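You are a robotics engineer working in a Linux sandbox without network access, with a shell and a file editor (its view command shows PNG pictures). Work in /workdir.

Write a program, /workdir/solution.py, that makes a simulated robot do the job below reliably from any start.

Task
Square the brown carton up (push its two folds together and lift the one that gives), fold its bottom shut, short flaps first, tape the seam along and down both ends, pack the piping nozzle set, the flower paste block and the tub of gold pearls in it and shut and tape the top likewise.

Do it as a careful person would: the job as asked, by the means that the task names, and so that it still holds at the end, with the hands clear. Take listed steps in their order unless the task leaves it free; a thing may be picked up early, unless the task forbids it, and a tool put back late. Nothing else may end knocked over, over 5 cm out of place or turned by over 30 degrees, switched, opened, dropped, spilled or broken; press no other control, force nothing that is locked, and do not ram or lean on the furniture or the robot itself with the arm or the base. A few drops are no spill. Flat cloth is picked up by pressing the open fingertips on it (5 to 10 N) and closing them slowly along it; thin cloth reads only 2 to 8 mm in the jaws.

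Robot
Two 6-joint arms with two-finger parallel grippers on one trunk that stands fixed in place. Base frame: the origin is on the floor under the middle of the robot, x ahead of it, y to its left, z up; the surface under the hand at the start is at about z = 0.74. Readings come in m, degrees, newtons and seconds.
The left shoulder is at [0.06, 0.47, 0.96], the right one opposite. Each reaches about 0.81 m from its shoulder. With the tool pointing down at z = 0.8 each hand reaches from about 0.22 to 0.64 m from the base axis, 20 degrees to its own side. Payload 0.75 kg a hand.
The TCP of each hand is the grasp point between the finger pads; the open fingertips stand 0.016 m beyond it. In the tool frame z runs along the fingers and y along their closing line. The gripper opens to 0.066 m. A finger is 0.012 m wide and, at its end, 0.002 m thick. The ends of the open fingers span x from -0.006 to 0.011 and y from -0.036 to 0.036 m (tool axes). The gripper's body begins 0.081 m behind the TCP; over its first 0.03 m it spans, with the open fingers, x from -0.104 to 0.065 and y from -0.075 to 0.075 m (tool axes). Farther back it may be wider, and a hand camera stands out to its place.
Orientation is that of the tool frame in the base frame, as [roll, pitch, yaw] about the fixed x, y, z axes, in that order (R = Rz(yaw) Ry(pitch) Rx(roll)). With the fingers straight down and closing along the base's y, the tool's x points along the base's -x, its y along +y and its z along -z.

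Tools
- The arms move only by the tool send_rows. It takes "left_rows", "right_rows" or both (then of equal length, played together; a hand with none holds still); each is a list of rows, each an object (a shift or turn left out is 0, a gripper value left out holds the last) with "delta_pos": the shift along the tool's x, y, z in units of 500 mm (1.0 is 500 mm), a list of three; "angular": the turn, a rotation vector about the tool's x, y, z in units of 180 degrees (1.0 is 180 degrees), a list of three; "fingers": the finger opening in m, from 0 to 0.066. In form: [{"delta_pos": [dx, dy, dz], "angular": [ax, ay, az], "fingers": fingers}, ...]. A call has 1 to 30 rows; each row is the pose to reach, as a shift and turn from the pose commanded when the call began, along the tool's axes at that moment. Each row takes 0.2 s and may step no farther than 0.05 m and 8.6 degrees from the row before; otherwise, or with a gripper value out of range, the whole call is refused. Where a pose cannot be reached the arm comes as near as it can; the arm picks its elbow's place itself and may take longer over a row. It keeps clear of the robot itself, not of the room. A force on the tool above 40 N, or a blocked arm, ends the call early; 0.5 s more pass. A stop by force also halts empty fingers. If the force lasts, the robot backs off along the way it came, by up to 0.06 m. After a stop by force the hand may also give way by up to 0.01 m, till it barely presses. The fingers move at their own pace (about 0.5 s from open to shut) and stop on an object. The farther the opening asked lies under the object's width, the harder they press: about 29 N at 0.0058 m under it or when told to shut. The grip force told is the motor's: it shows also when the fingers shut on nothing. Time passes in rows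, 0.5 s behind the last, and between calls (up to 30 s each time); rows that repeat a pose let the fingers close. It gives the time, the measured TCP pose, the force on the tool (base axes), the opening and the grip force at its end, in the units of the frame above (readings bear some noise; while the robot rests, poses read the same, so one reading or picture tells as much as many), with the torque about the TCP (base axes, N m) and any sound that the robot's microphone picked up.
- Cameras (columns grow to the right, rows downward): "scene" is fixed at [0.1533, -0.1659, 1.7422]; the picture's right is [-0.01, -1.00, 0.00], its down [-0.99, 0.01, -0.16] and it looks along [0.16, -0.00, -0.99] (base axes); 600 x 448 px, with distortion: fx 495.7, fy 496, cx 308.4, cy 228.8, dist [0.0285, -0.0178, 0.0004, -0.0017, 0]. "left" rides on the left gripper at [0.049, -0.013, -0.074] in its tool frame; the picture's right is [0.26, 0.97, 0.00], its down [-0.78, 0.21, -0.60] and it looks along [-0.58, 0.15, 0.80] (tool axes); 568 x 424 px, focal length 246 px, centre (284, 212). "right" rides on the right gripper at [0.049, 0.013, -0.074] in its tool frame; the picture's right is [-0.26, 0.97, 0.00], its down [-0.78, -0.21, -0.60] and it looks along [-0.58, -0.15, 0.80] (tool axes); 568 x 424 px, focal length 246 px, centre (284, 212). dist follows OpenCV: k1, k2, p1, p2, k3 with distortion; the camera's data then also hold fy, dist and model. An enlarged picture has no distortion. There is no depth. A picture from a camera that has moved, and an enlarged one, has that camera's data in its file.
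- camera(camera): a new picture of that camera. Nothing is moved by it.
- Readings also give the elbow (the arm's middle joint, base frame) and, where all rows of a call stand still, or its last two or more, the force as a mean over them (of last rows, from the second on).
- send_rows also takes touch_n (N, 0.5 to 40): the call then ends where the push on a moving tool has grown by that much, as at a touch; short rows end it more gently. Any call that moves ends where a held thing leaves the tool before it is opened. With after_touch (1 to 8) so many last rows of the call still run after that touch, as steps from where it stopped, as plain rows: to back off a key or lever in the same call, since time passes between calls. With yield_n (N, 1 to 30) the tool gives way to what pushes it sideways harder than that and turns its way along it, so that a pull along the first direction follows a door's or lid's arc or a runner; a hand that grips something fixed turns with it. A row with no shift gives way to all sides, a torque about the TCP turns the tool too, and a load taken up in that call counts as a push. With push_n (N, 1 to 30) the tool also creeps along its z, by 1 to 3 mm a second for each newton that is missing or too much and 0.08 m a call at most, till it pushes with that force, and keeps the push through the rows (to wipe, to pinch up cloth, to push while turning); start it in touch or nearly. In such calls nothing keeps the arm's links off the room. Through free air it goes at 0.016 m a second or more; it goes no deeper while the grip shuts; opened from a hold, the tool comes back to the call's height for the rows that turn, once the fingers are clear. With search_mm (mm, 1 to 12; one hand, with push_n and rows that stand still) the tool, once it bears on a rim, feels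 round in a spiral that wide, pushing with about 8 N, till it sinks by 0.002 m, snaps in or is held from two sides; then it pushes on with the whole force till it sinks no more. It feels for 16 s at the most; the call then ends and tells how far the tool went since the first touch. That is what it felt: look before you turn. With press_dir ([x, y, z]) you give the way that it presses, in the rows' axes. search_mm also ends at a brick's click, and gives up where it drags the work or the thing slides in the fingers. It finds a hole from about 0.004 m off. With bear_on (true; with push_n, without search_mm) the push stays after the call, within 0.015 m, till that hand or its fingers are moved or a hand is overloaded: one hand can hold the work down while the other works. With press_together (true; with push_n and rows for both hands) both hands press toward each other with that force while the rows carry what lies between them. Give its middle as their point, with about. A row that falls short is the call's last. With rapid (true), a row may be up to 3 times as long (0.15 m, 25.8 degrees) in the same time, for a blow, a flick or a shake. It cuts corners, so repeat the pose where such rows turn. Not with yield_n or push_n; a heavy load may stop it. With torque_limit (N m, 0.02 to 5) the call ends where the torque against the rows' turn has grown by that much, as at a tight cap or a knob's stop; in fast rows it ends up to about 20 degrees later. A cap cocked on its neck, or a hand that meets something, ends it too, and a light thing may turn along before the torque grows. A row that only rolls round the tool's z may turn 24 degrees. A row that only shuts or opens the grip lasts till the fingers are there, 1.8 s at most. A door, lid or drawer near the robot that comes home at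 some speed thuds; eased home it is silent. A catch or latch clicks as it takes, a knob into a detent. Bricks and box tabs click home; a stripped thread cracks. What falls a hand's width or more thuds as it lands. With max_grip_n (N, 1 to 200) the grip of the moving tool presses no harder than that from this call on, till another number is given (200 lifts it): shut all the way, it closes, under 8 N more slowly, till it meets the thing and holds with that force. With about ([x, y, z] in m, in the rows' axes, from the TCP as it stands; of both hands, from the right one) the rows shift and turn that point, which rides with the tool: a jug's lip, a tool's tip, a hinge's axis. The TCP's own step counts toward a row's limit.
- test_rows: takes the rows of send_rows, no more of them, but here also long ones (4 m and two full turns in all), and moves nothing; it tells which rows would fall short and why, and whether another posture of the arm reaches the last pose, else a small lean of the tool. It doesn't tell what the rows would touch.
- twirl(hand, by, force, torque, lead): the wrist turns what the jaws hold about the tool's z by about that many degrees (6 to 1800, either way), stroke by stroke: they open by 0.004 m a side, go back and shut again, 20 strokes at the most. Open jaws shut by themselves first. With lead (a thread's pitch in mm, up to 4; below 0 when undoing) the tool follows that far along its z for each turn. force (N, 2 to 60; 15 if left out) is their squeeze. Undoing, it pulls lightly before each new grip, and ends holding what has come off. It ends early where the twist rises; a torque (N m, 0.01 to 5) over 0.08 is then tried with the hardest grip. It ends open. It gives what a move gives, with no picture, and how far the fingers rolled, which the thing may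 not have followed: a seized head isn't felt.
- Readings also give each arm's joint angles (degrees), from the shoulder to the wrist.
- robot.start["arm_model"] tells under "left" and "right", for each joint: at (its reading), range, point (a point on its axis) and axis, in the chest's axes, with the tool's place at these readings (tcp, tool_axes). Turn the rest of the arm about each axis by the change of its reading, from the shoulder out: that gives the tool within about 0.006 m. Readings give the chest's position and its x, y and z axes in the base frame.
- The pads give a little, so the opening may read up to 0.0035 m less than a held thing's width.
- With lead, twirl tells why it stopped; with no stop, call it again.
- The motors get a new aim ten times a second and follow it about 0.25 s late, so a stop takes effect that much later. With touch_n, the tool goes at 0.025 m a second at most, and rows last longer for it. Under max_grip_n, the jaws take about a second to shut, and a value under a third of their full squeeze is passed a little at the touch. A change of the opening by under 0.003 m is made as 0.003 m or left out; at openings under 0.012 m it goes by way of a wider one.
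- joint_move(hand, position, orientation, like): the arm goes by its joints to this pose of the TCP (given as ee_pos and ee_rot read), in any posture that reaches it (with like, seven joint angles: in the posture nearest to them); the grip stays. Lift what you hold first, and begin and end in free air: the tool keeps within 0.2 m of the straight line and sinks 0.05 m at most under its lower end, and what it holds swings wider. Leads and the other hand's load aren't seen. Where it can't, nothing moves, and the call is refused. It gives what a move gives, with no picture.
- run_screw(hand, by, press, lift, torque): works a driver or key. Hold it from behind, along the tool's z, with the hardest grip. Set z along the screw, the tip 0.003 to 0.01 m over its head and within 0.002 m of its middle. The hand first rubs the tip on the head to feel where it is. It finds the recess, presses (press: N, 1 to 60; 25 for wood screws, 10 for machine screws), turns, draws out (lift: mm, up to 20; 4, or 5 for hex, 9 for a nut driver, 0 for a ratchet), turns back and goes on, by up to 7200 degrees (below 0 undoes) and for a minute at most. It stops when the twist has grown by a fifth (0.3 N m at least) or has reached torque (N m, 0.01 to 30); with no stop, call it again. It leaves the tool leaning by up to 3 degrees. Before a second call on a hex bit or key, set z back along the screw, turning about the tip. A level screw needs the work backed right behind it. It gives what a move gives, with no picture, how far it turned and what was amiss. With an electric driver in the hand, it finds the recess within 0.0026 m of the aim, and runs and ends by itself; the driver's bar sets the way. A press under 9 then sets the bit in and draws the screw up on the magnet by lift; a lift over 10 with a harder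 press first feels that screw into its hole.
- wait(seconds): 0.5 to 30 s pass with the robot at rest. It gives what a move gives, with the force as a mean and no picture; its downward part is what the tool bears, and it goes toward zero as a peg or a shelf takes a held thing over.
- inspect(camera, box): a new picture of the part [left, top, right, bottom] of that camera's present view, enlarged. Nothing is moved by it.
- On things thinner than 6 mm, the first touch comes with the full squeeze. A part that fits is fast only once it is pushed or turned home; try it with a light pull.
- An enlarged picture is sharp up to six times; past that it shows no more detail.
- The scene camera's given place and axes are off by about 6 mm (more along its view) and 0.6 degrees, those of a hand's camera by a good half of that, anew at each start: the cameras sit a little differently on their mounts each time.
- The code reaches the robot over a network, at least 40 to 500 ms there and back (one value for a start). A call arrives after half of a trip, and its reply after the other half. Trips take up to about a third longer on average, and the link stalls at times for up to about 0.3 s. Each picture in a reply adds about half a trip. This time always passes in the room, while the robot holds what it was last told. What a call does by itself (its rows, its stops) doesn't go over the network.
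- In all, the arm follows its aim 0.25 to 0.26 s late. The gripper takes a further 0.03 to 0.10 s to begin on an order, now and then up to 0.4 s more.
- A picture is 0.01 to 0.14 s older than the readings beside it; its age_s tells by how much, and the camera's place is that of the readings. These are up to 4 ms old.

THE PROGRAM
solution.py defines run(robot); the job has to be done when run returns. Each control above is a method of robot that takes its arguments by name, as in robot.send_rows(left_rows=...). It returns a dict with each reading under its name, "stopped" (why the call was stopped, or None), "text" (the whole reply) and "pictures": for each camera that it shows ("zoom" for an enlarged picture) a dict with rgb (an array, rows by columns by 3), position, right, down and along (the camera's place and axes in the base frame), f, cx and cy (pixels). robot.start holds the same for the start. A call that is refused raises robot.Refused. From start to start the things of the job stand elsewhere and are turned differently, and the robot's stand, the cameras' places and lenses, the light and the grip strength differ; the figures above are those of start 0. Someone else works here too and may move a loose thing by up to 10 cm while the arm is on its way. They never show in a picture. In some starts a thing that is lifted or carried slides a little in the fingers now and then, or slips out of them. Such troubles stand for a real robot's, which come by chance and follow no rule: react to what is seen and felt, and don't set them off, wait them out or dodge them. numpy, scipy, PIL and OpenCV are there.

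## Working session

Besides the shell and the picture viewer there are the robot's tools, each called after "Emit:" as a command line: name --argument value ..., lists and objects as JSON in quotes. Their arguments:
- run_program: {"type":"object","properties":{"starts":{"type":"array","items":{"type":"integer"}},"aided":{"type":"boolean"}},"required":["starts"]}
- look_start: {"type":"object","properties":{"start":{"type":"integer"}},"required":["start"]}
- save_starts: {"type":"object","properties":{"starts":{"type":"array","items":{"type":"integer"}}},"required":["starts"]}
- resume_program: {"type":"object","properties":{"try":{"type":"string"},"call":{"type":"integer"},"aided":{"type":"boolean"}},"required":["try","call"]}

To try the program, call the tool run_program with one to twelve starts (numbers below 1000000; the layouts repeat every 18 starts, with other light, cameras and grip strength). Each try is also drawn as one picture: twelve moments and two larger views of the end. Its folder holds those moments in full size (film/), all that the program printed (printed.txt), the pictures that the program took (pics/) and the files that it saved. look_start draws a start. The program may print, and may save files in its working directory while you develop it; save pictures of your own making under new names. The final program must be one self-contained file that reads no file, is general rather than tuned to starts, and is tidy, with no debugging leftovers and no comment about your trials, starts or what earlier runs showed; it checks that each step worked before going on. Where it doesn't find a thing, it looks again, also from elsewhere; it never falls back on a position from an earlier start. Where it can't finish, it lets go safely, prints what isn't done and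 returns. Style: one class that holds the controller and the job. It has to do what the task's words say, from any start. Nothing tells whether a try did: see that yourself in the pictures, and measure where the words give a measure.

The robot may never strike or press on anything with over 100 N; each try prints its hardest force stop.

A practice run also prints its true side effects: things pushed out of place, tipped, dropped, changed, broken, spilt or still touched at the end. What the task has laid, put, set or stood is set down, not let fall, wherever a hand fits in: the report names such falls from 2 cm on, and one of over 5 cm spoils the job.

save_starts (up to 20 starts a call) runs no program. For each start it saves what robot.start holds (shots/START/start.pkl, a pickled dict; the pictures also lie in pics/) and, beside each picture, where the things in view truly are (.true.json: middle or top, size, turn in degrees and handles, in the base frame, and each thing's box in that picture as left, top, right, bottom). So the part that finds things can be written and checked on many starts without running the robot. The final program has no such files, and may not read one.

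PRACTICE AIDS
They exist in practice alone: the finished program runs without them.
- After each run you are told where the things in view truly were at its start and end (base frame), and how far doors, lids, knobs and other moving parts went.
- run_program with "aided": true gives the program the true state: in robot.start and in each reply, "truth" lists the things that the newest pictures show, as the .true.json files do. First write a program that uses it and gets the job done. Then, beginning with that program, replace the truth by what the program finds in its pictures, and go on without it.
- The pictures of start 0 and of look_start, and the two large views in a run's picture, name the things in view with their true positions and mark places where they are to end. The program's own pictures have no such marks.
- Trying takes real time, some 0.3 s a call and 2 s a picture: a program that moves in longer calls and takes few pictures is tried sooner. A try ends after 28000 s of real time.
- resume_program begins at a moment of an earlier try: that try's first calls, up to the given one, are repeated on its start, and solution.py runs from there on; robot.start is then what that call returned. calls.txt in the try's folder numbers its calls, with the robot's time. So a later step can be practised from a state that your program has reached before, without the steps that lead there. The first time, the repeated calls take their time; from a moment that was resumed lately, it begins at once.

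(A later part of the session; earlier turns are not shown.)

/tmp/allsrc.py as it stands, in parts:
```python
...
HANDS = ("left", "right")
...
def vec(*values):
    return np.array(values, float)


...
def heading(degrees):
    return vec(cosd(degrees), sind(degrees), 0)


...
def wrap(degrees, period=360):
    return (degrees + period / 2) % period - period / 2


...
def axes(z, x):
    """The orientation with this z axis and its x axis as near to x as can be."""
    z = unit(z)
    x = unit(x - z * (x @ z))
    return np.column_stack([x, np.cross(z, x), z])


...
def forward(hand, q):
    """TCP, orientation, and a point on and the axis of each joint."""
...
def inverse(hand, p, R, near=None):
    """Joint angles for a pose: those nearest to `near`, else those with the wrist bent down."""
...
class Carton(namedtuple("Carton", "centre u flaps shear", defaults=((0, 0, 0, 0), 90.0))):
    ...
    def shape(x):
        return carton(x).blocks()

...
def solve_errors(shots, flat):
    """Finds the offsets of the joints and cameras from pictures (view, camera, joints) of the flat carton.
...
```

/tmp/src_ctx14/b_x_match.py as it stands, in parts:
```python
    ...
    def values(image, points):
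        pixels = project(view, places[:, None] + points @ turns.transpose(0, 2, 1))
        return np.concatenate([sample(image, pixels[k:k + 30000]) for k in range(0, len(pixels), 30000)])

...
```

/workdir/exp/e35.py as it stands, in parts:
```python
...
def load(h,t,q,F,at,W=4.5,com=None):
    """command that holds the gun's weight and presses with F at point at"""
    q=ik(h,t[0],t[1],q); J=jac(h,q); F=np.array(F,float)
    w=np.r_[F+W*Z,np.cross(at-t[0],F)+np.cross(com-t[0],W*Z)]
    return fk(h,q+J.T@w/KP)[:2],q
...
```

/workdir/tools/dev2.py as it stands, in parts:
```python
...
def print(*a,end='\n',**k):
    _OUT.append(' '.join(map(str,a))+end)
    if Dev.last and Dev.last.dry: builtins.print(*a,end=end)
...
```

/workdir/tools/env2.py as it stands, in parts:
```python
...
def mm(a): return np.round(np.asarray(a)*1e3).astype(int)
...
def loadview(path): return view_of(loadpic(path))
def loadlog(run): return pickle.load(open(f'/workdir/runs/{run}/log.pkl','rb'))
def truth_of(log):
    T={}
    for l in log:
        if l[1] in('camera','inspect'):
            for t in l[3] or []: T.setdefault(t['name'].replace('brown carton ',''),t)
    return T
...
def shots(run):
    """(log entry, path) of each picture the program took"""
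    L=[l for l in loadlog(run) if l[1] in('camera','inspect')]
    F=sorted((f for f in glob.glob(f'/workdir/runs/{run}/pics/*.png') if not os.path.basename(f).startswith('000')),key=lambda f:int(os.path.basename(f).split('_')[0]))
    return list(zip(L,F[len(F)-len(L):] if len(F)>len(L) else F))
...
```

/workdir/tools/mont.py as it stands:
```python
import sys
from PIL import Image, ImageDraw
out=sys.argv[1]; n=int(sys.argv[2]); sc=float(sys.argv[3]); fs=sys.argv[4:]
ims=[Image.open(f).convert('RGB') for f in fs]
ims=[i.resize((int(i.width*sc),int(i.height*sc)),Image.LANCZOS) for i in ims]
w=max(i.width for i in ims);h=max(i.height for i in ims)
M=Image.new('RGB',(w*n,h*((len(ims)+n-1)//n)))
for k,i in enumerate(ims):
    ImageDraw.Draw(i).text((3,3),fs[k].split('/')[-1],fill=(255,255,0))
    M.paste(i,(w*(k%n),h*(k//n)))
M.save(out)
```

```bash
cd /workdir; cat src/b_x_match.py; python3 -W ignore - <<'E'
import pickle,glob,json,numpy as np
np.set_printoptions(precision=3,suppress=True,linewidth=200)
D={}
am=[]
for d in glob.glob('/workdir/shots/*'):
    i=int(d.split('/')[-1]); s=pickle.load(open(d+'/start.pkl','rb'))
    am.append(np.r_[s['chest position'] if 'chest position' in s else s['chest_position'], np.array(s['chest axes'])[0], s['pictures']['left']['f'],s['pictures']['right']['f'],s['pictures']['left']['rgb'].shape[:2],s['pictures']['scene']['rgb'].shape[:2]])
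    for f in glob.glob(d+'/pics/*.true.json'):
        T=json.load(open(f)); T=T if isinstance(T,list) else T.get('things',T)
        for t in T:
            if t['name'] in('brown carton','red tape gun','carton leaflet','piping nozzle set'): D.setdefault((t['name'],i%18),{})[i]=np.r_[t['centre'],t['yaw']]
am=np.array(am); print(am.min(0),am.max(0))
for n in ('brown carton','red tape gun','carton leaflet','piping nozzle set'):
    print(n,np.max([np.ptp(np.array(list(v.values())),axis=0) for k,v in D.items() if k[0]==n],0))
E
grep -ho "roll \[[^]]*\] [0-9.]*" runs/062_start*/out.txt | tr '\n' ';' | sed 's/roll//g'; echo; grep -h -A1 "held" runs/062_start*/out.txt | grep held | awk 'NR>0' | sed 's/.*held//' | sed -n 1,45p | tr '\n' ';'
```

```text
# ---------------------------------------------------------------- the look of the things

# In a thing's own axes: its edges (points, each with the direction across it), and its patches
# (paint, weight, and points, each with the direction from which it counts); the first patch has to be there.
Pattern = namedtuple("Pattern", "edges patches")


def line(a, b, count=8):
    """Points along a level edge, each with the direction to its right."""
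    points = np.linspace(a, b, 2 * count + 1)[1::2]
    return np.stack([points, np.tile(unit(np.cross(np.subtract(b, a), Z)), (count, 1))], 1)


def ring(centre, radius, count=24):
    across = np.array([heading(a) for a in np.linspace(0, 360, count, endpoint=False)])
    return np.stack([centre + radius * across, across], 1)


def on_top(points):
    return np.stack([points, np.tile(Z, (len(points), 1))], 1)


def spots(xs, ys, z):
    return on_top(np.array(list(product(xs, ys, [z]))))


def behind(rim, gap):
    """Points outside a top's rim; they count where the thing's own side does not show."""
    return np.stack([rim[:, 0] + gap * rim[:, 1], -rim[:, 1]], 1)


def packet_pattern(name, paint):
    """A packet with a white label under a coloured band."""
    x, y, z = vec(*ITEMS[name][:3]) * (0.5, 0.5, 1)
    corners, along = [(-x, -y, z), (x, -y, z), (x, y, z), (-x, y, z)], np.linspace(-0.036, 0.036, 7)
    rim = np.vstack([line(corners[k - 1], corners[k]) for k in range(4)])
    return Pattern(np.vstack([rim, line((-x, 0.0133, z), (x, 0.0133, z))]), [
        (paint, 1.0, spots(along, (0.017, 0.022), z)), (paint, -1.0, spots(along, (-0.017, -0.005, 0.008), z)),
        (paint, -2.0, behind(rim[::2], 0.005)), ("print", 0.8, spots(along[2:5] * 1.3, (-0.005, 0.006), z)),
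        ("white", 0.3, spots(along[[0, 1, 5, 6]], (-0.02, 0.008), z))])


def leaflet_pattern():
    """Brown drawings on a white board that leans back; from the middle of its foot."""
    sides = [line((k, 0, 0), (k, 0.305, 0), 12) for k in (-0.21, 0.21)] + [line((-0.21, k, 0), (0.21, k, 0), 16) for k in (0.004, 0.305)]
    drawings = np.vstack([spots((x - 0.03, x, x + 0.03), (y - 0.01, y + 0.01), 0) for x, y in (
        (-0.145, 0.192), (-0.05, 0.192), (0.155, 0.235), (-0.05, 0.085), (0.052, 0.07), (0.155, 0.055), (0.155, 0.08))])
    margins, lean = spots(np.linspace(-0.09, 0.19, 10), (0.018, 0.125), 0), spin(X, 90 - LEAFLET_LEAN).T
    return Pattern(np.vstack(sides) @ lean, [("brown", 1.0, drawings @ lean), ("brown", -1.0, margins @ lean), ("white", 0.3, margins @ lean)])


def gun_pattern():
    """From the foot of the roll's axis: the orange roll round its red hub, the roller and the red handle."""
    top, (x, y, z) = 0.055 * Z, HANDLE_TOP + (GUN_LEVEL - TABLE) * Z
    sides = [line((x - 0.06, y + k, z), (x + 0.06, y + k, z), 16) for k in (-0.011, 0.011)]
    roll, handle = on_top(ring(top, 0.046, 16)[:, 0]), np.linspace(x - 0.058, x + 0.058, 10)
    return Pattern(np.vstack([ring(top, 0.054), ring(top, 0.0375), ring(ROLLER + top, 0.012, 12)] + sides), [
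        ("red", 0.4, on_top(ring(top, 0.026, 12)[:, 0])), ("gold", 0.3, roll), ("red", -0.3, roll), ("red", 0.6, spots(handle, (y,), z)),
        ("red", -0.6, behind(np.vstack([sides[0], line((x + 0.06, y + 0.011, z), (x - 0.06, y + 0.011, z), 16)])[::2], 0.005))])


LID = ring(0.064 * Z, 0.0235)
PATTERNS = {NOZZLES: packet_pattern(NOZZLES, "blue"), PASTE: packet_pattern(PASTE, "pink"), GUN: gun_pattern(), LEAFLET: leaflet_pattern(),
            TUB: Pattern(LID, [("gold", 0.7, on_top(ring(0.064 * Z, 0.015, 12)[:, 0])), ("gold", -1.5, behind(LID, 0.005)),
                               ("gold", 1.5, ring(0.056 * Z, 0.0235))])}
SURE = {NOZZLES: 1.5, PASTE: 1.5, TUB: 1.3, GUN: 1.4, LEAFLET: 1.25}   # the likeness from which a thing counts as found

# Where to seek a thing: the hand on its side, bounds of x and y, its bearings, and sights for that hand's camera.
WHERE = {name: ("left", (0.17, -0.12), (0.74, 0.5), range(0, 360, 15),
                [(vec(x, y, TABLE), 0, 25, 160, 0.3) for x, y in ((0.45, 0.3), (0.5, 0.12), (0.32, 0.1), (0.3, 0.32), (0.6, 0.28))])
         for name in ITEMS}
WHERE[GUN] = ("right", (0.25, -0.72), (0.68, -0.2), range(-50, 71, 10),
              [(vec(x, y, TABLE), 0, 25, 160, 0.36) for x, y in ((0.42, -0.48), (0.42, -0.34), (0.45, -0.6))])
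WHERE[LEAFLET] = ("right", (0.42, -0.42), (0.82, 0.1), range(-110, -69, 5),
                  [(vec(0.64, y, TABLE + 0.11), 0, 60, 160, 0.42) for y in (-0.15, -0.28, -0.02)])


def paints(view, distance):
    """For each paint, how surely each pixel shows it; and the channels in which edges are sought."""
    def ramp(value, low, high):
        return np.clip((value - low) / (high - low), 0, 1)

    light, warm, green = colours(view)
    lit, stroke = ramp(light, 0.1, 0.3), max(1.0, 0.002 * view.f[0] / distance)
    thin = cv2.morphologyEx(np.log(light), cv2.MORPH_BLACKHAT, np.ones((2 * int(1.5 * stroke + 0.5) + 1,) * 2, np.uint8))
    maps = {"blue": ramp(-warm, 0.1, 0.35) * lit,
            "pink": ramp(-green, 0.06, 0.2) * ramp(warm, -0.15, -0.05) * ramp(-warm, -0.55, -0.35) * lit,
            "gold": ramp(warm, 0.05, 0.45) * ramp(green - 0.1 * warm, -0.05, 0.08) * lit,
            "orange": ramp(warm, 0.45, 0.9) * ramp(green, -0.1, 0.05) * lit,
            "red": ramp(warm, 0.15, 0.4) * ramp(-green, 0.1, 0.3),
            "print": ramp(cv2.GaussianBlur(np.minimum(thin, 0.3), (0, 0), stroke), 0.02, 0.07) * ramp(-np.hypot(warm, green), -0.25, -0.1) * lit,
            "brown": ramp(warm, 0.05, 0.17),
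            "dark": ramp(-light, -0.6, -0.3),
            "white": ramp(light, 0.6, 1.0) * ramp(-np.hypot(warm, green), -0.25, -0.1),
            "edge": np.dstack([np.log(light + 0.15), warm * lit, 0.7 * green * lit])}
    hidden = cv2.dilate((~view.rgb.any(2)).astype(np.uint8), np.ones((5, 5), np.uint8)) > 0
    for image in maps.values():
        image[hidden] = np.nan
    return {name: image.astype(np.float32) for name, image in maps.items()}


def likeness(view, maps, pattern, places, turns, width=None):
    """How well the pattern agrees with the picture at each of these poses; with edges of this width, if any."""
    def values(image, points):
        pixels = project(view, places[:, None] + points @ turns.transpose(0, 2, 1))
        return np.concatenate([sample(image, pixels[k:k + 30000]) for k in range(0, len(pixels), 30000)])

    parts, camera = [], np.einsum("kij,ki->kj", turns, view.p - places)
    for paint, weight, patch in pattern.patches:
        counts = camera @ patch[:, 1].T > (patch[:, 0] * patch[:, 1]).sum(1)
        parts.append((counts * np.nan_to_num(weight * values(maps[paint], patch[:, 0]), nan=min(0, 0.2 * weight))).mean(1))
    if width:
        points, across = pattern.edges[:, 0], pattern.edges[:, 1] * width
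        step = np.linalg.norm(values(maps["edge"], points + across) - values(maps["edge"], points - across), axis=2)
        parts.append(1.5 * np.nan_to_num(step / (step + 0.2), nan=0.3).mean(1))
    return sum(parts) * np.minimum(1, 0.55 + parts[0] / pattern.patches[0][1])


def climb(score, x, spread, rounds=12):
    """Seeks the best parameters near x; score(parameters, coarseness) rates many at once."""
    dice, cloud = np.random.default_rng(0), np.diag(np.square(spread))
    for coarseness in np.geomspace(1, 0.25, rounds):
        tried = dice.multivariate_normal(x, cloud, 60 * len(x))
        best = tried[np.argsort(-score(tried, coarseness))[:10 * len(x)]]
        x, cloud = best.mean(0), 0.3 * cloud + 0.7 * (best - x).T @ (best - x) / len(best)
    return x, score(x[None], 0.25)[0]


def find_pattern(view, name, low, high, leaflet=None):
    """Where a thing lies between these bounds of x and y, but not behind the leaflet: (x, y, bearing), and how like it that looks."""
    maps, pattern = paints(view, view.p[2] - TABLE), PATTERNS[name]
    grain = 0.012 if name == LEAFLET else 0.006

    def score(x, coarseness=None):
        turns = Rotation.from_rotvec(np.radians(x[:, 2:]) * Z).as_matrix()
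        return likeness(view, maps, pattern, np.c_[x[:, :2], np.full(len(x), TABLE)], turns, coarseness and 0.7 * grain * coarseness)

    grid = np.array(list(product(np.arange(low[0], high[0], grain), np.arange(low[1], high[1], grain), [0] if name == TUB else WHERE[name][3])))
    rough, found = score(grid), []
    if leaflet is not None:
        along, behind_it = ((grid[:, :2] - leaflet[:2]) @ spin(Z, leaflet[2])[:2, :2]).T
        rough[(np.abs(along) < 0.2) & (behind_it > -0.01)] = -9
    for _ in range(4):
        x = grid[rough.argmax()]
        found.append(climb(score, x, vec(0.7 * grain, 0.7 * grain, 5)))
        rough[(np.abs(grid - x) < (2.5 * grain, 2.5 * grain, 25)).all(1)] = -9
    return max(found, key=lambda f: f[1])


def held_pattern():
    """What the hand's camera sees of the gun in the jaws: the near side of the roll, and the handle."""
    top, (x, y, z) = 0.026 * Z, HANDLE_TOP
    rim, hub, foot = (ring(*r, 72) for r in ((top, 0.054), (top, 0.0375), (top - 0.05 * Z, 0.054)))
    left, right = line((x + 0.06, y + 0.0102, z - 0.001), (x, y + 0.0102, z - 0.001), 16), line((x, y - 0.011, z - 0.004), (x + 0.06, y - 0.011, z - 0.004), 16)
    end = line((x + 0.0645, y - 0.007, z - 0.0015), (x + 0.0645, y + 0.007, z - 0.0015), 6)
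    face, core = on_top(ring(top, 0.046, 72)[31:48, 0]), on_top(ring(top, 0.033, 72)[34:45, 0])
    return Pattern(np.vstack([rim[30:48], hub[32:46], foot[30:40], left, right, end]), [
        ("red", 0.5, spots(np.linspace(x, x + 0.061, 10), (y - 0.007, y + 0.007), z)), ("red", 0.3, core), ("red", -0.3, face), ("gold", 0.3, face),
        ("red", 0.3, spots((x + 0.062,), (y - 0.005, y, y + 0.005), z)), ("red", -0.4, spots((x + 0.069, x + 0.073), (y - 0.005, y, y + 0.005), z))])


def strip(points, zs, way):
    return np.array([(point + z * Z, way) for point in points for z in zs])


def roll_pattern(sight):
    """The gun's roll, seen about edge-on from this direction."""
    def arc(radius, half):
        return [radius * heading(bearing(sight) + a) for a in np.linspace(-half, half, 13)]

    across, face = (-0.018, -0.006, 0.007, 0.02), sight[2] > 0.12
    ends = [strip([0.054 * heading(bearing(sight) + a)], across, heading(bearing(sight) + a)) for a in (-90, 90)]
    hub = [ring(0.026 * Z, 0.0375, 14)] if face else []
    return Pattern(np.vstack([strip(arc(0.054, 70), (-0.024, 0.026), Z), *ends, *hub]), [
        ("orange", 1.0, strip(arc(0.054, 70), across, sight)), ("orange", -0.5, strip(arc(0.054, 50), (-0.03,), sight)),
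        ("red", 0.5, on_top(ring(0.026 * Z, 0.028, 12)[:, 0])) if face else ("orange", -0.5, strip(arc(0.054, 50), (0.036,), sight))])


def upright_pattern():
    """The gun nose down, seen edge-on from its front: handle, roll, the run of tape, roller and side plate."""
    front, roll = heading(235), [0.054 * heading(a) for a in range(240, 316, 10)]
    run, roller = np.linspace((0.075, -0.035, 0), ROLLER, 6), [ROLLER + 0.012 * heading(a) for a in (265, 285)]
    handle, across = np.linspace((-0.18, -0.0385, 0), (-0.125, -0.0385, 0), 6), (-0.016, -0.005, 0.007, 0.018)
    ends = [strip([centre + radius * heading(325)], across, heading(325)) for centre, radius in ((ZERO, 0.054), (ROLLER, 0.012))]
    return Pattern(np.vstack([strip([*roll, *run, *roller], (-0.024, 0.026), Z), strip(run, (-0.03,), Z), strip(handle, (-0.016, 0.018), Z), *ends]), [
        ("gold", 0.6, strip(roll[2:], across, front)), ("gold", 0.3, strip(roller, across, front)), ("gold", -0.3, strip(roll[2:], (0.032,), front)),
        ("red", 0.5, strip(handle, (-0.011, 0.013), front)), ("red", -0.4, strip(handle, (-0.021, 0.024), front)),
        ("dark", 0.4, strip(run, (-0.027,), front)), ("dark", -0.3, strip(run[1:], (-0.019, 0.02), front))])


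def fit_held(view, pattern, place, R, spread):
    """The pose of the gun in the jaws and how like it that looks; spread: how far it may be turned and shifted."""
    maps = paints(view, np.linalg.norm(place - view.p))

    def poses(x):
        turns = R @ Rotation.from_rotvec(x[:, :3]).as_matrix()
        return place + (GUN_GRIP + x[:, 3:]) @ R.T - turns @ GUN_GRIP, turns

    def score(x, coarseness):
        return likeness(view, maps, pattern, *poses(x), 0.004 * coarseness ** 1.3) - 0.01 * np.square(x / spread).sum(1)

    seeds = np.random.default_rng(0).normal(0, 1.2 * spread, (3000, 6))
    x, quality = max((climb(score, seed, 0.5 * spread, 16) for seed in seeds[np.argsort(-score(seeds, 1))[:4]]), key=lambda found: found[1])
    return *(a[0] for a in poses(x[None])), quality
[ -0.    -0.     0.96   1.    -0.     0.   246.1  246.1  424.   568.   448.   600.  ] [  0.     0.     0.96   1.     0.     0.   246.1  246.1  424.   568.   448.   600.  ]
brown carton [0. 0. 0. 1.]
red tape gun [0.001 0.    0.    0.   ]
carton leaflet [0.    0.001 0.    0.   ]
piping nozzle set [0.    0.001 0.    0.   ]
 [-9 -6] 1.5; [-3 -7] 1.4; [ 4 -5] 1.9; [ 3 -7] 2.0; [ 4 -5] 1.9; [ 6 -6] 1.9; [-3 -6] 1.8; [ 0 -1] 1.8; [ 1 -2] 0.9; [5 1] 0.9; [ 2 -7] 1.0; [ 4 -7] 0.8; [ 6 -7] 1.3; [-4 -5] 1.5; [ 6 -4] 1.4; [-2  0] 1.4; [-1  1] 1.4; [0 2] 1.3; [ 1 -3] 1.4; [ 0 -2] 1.2; [ 1 -2] 1.3; [-2 -1] 1.4; [ 0 -7] 1.2; [-1 -3] 1.1;
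 [-0.  2.  1.] [  4   1 -14] 2.2; [ 1. -2.  0.] [-4  5  9] 1.7; [ 1. -2.  0.] [-1 -6 -1] 1.9; [0. 2. 0.] [ 4  1 -8] 2.1; [-1. -1.  1.] [-2  6  4] 2.1; [ 1.  0. -0.] [ 4 -3 -9] 2.1; thing left the tool; the comman; thing left the tool; [ 0.  2. -4.] [ -8 -13 -30] 1.9; [2. 3. 0.] [ 1  0 -2] 0.9; [ 0. 19. -0.] [ -7  -1 -70] 2.1; [-0.  1.  1.] [-1  4 -4] 2.0; [ 0. -1. -1.] [8 0 1] 2.5; [ 1. 18.  1.] [ -3   3 -67] 2.3; [-0.  1. -0.] [-2  3  3] 2.1; [ 1. 17.  1.] [  1   4 -61] 2.0; [-0.  1.  0.] [-1  2  5] 2.1; [-2. -5.  0.] [15  2 17] 1.7; [ 0. 18.  0.] [ -1   1 -64] 2.1; [0. 1. 0.] [-1  5  3] 2.0; [ 0. -2. -0.] [10  1  0] 2.2; [-0. 16.  0.] [ -2   1 -51] 2.0; [-0. -0.  0.] [-5  6  0] 1.9; [ 3. -2.  1.] [13 -2 -2] 2.3; [-1. 16.  0.] [  2   1 -57] 2.1; [ 0. -0. -0.] [-4  3  2] 1.9; [ 2. -1. -0.] [10 -3  1] 2.4; [ 1. 17.  0.] [ -3   0 -62] 2.1; [ 2. -2.  0.] [-4  3  7] 1.7; [-0.  0. -0.] [ 9  2 -3] 2.4; [ 1. 15. -0.] [  1  -1 -53] 2.1; [ 3. -1.  0.] [-3  2  6] 1.7; [-2. -1.  2.] [15 11  4] 2.1; [ 0. 18.  0.] [  3   0 -66] 2.1; [ 0. -4.  0.] [-3  2 14] 1.6; [-0.  0. -1.] [ 6  0 -6] 2.2; [-0. 17. -0.] [  2   0 -61] 2.1; [-0. -0.  0.] [-3  2  5] 1.8; [-1. -1. -1.] [10 -1 -1] 2.1; thing left the tool; the comman; thing left the tool; [ 0. 13.  1.] [  2   5 -46] 2.1; [-1. -0.  0.] [2 0 3] 2.1; [2. 5. 0.] [  7   5 -22] 2.4; [-0.  6.  1.] [  1   3 -26] 2.0;
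```

```bash
cd /workdir; cat x/all2.py; grep -h side runs/062_start*/out.txt | sed 's/.*side//' | tr '\n' ';' ; python3 -W ignore - <<'E'
exec(open('/workdir/tools/env2.py').read())
t=open('/workdir/runs/062_start5/out.txt').read()
import re
ns=[int(x) for x in re.findall(r'(\d+) side',t)]
S=shots('062_start5')
fs=[f for n in ns for l,f in S if l[0]==n-1]
print(ns,fs)
os.system('python3 tools/mont.py /tmp/m.png 4 0.7 '+' '.join(fs[:8]))
for i in range(18):
    for f in glob.glob(f'/workdir/shots/{i}/pics/000_scene.true.json'):
        T=json.load(open(f)); T=T if isinstance(T,list) else T.get('things',T)
        for t in T:
            if t['name']=='brown carton inside': print(i,t['top'][:2],t['yaw'],end='; ')
E
```

```text
def run(robot):
    b=Dev(robot,STATE); b.job(last=3); b.side_look(); b.job(); b.side_look(); b.rest(*HANDS)
 [ 3 -2  0] -0.5 0.89; [1 0 0] 0.5 0.90; [-1  1  0] -0.4 0.88; [0 1 0] 0.4 0.83; [ 3 -3  0] -0.1 0.82; [1 2 0] 0.1 0.87; [ 3 -6  0] -0.7 0.77; [5 0 0] -0.0 0.90; [0 0 0] -0.3 0.84; [ 5 -1  0] 0.0 0.86; [ 1 -8  0] 0.4 0.77; [0 0 0] 0.5 0.89; [-1  2  0] 0.2 0.89; [1 7 0] 0.7 0.83; [ 2 -2  0] -1.6 0.79; [ 3 -2  0] -0.5 0.95; [-1  0  0] 0.1 0.71; [ 2 -1  0] -0.1 0.98; [3 0 0] -1.3 0.78; [0 2 0] 0.5 0.92; [2 1 0] -0.7 0.78; [2 2 0] 0.2 0.91; [ 0 -1  0] -0.5 0.85; [0 3 0] 0.8 0.95; [-12 -12   0] -9.2 0.49; [1 2 0] 0.4 0.97; [3 6 0] -2.9 0.74; [2 6 0] 0.1 0.94; [ 2 -1  0] -0.1 0.89; [4 0 0] 0.4 0.83;[343, 346, 611, 614] ['/workdir/runs/062_start5/pics/385_left.png', '/workdir/runs/062_start5/pics/388_right.png', '/workdir/runs/062_start5/pics/662_left.png', '/workdir/runs/062_start5/pics/665_right.png']
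0 [0.275, -0.15] -90.0; 1 [0.316, -0.092] -87.0; 2 [0.372, -0.161] -121.0; 3 [0.353, -0.142] -75.0; 4 [0.316, -0.096] -90.0; 5 [0.275, -0.05] -90.0; 6 [0.406, -0.133] -91.0; 7 [0.471, -0.192] -124.0; 8 [0.279, -0.05] -119.0; 9 [0.356, -0.183] -121.0; 10 [0.308, -0.01] -100.0; 11 [0.275, -0.1] -90.0; 12 [0.302, -0.017] -103.0; 13 [0.405, -0.181] -116.0; 14 [0.313, -0.137] -79.0; 15 [0.385, 0.002] -82.0; 16 [0.376, -0.039] -143.0; 17 [0.275, -0.1] -90.0; 
```

View /tmp/m.png

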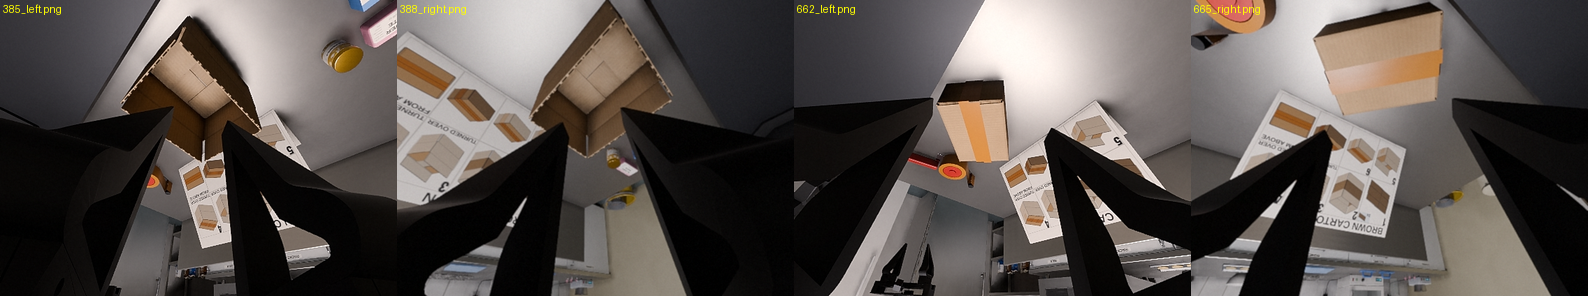

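```bash
cd /workdir; cat tools/ed.py; cat > tools/cal_noscene.py <<'E'
exec(open('/workdir/tools/env2.py').read())
import time
rng=np.random.default_rng(int(sys.argv[1]))
for run in sys.argv[2:]:
    S=[(l,f) for l,f in shots(run) if l[0]<30]
    sh=[(loadview(f),l[2]['camera'],np.radians(np.delete(l[4][l[2]['camera']+'_joint angles'],2))) for l,f in S if l[2]['camera']!='scene'][:8]
    t=truth_of(loadlog(run))['brown carton']; true=np.r_[t['centre'][:2],wrap(t['yaw']+180)]
    E=pickle.load(open(sorted(glob.glob(f'/workdir/runs/{run}/state_*.pkl'))[0],'rb'))['errors']
    d=np.r_[0.04*heading(rng.uniform(0,360))[:2],rng.choice([-5,5])]
    t0=time.time(); e,flat,sound=solve_errors(sh,true+d)
    o=''
    for h in HANDS:
        q=inverse(h,vec(.33,-.12,.95),axes(-Z,-X)); o+=f' {mm(forward(h,q+e[h][:6])[0]-forward(h,q+E[h][:6])[0])}'
    print(run,np.round(d*[1e3,1e3,1]),'->',np.round((flat-true)*[1e3,1e3,1],1),sound,o,'%.0fs'%(time.time()-t0))
E
python3 -W ignore tools/cal_noscene.py 0 062_start{1,2,4,5,14,17} & python3 -W ignore tools/cal_noscene.py 1 062_start{18,21,25,26,28} 061_start16; wait; grep -h " box " runs/062_start*/out.txt | python3 -c "
import sys,re,numpy as np
R=[]
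for l in sys.stdin:
    m=re.search(r'err \[\s*(-?\d+)\s+(-?\d+)\s+(-?\d+)\] (-?[\d.]+) .* s(\d\.\d+)',l)
    if m: R.append([float(x) for x in m.groups()])
R=np.array(R); e=np.hypot(R[:,0],R[:,1])
for a,b in((0,.5),(.5,.6),(.6,.7),(.7,.8),(.8,1.1)):
    k=(R[:,4]>=a)&(R[:,4]<b); print(a,k.sum(),np.round(np.percentile(e[k],[50,90,100])) if k.any() else '',np.round(np.percentile(abs(R[k,3]),[50,90,100]),1) if k.any() else '')
"
```

```text
def sub(f,a,b,n=1):
    s=open('/workdir/'+f if '/' in f else '/workdir/src/'+f).read(); assert s.count(a)>=1,(f,a); assert n is None or s.count(a)==n,(f,a,s.count(a)); open('/workdir/'+f if '/' in f else '/workdir/src/'+f,'w').write(s.replace(a,b))
def between(f,a,b,new):
    p='/workdir/'+f if '/' in f else '/workdir/src/'+f; s=open(p).read(); assert s.count(a)==1,(f,a,s.count(a)); i=s.index(a); j=len(s) if b is None else s.index(b,i); open(p,'w').write(s[:i]+new+s[j:])
062_start1 [-26. -30.   5.] -> [ 2.  -0.9  0.1] True  [0 0 0] [ 0  0 -1] 6s
062_start2 [39. 10. -5.] -> [-1.3 -0.9  0.1] True  [0 0 0] [0 0 0] 9s
062_start4 [40.  4. -5.] -> [4.8 0.6 0.9] True  [2 1 0] [1 0 1] 8s
062_start5 [ 34. -21.   5.] -> [-0.  -2.7 -0.7] True  [0 0 0] [0 0 0] 10s
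062_start14 [-31. -25.   5.] -> [-10.1  -1.8   0.2] True  [0 0 0] [0 0 0] 11s
062_start17 [-39. -11.   5.] -> [10.7 -0.9 -0.1] True  [0 0 0] [0 0 0] 8s
062_start18 [-40.  -3.   5.] -> [ 1.6 -6.8 -1.3] True  [-1  0  0] [ 0 -1  0] 6s
062_start21 [25. 31.  5.] -> [3.6 0.8 0.7] True  [0 0 0] [0 0 0] 10s
062_start25 [ 38. -13.  -5.] -> [-1.5  6.5  0.3] True  [0 0 0] [0 1 0] 8s
062_start26 [-35.  19.  -5.] -> [ 6.3 -1.8 -0.4] True  [-1  0 -1] [-1  1  0] 10s
062_start28 [ 19. -35.  -5.] -> [ 3.4  2.8 -0.3] True  [0 0 0] [0 0 0] 11s
061_start16 [-38. -12.  -5.] -> [4.1 2.5 0.3] True  [0 0 0] [-1  1  0] 8s
0 1 [9. 9. 9.] [2.7 2.7 2.7]
0.5 9 [ 5.  9. 11.] [1.1 2.6 4.2]
0.6 21 [ 6. 10. 11.] [0.3 1.3 1.6]
0.7 65 [ 6.  9. 12.] [0.3 0.7 2.7]
0.8 202 [ 6. 11. 15.] [0.4 0.9 2.4]
```

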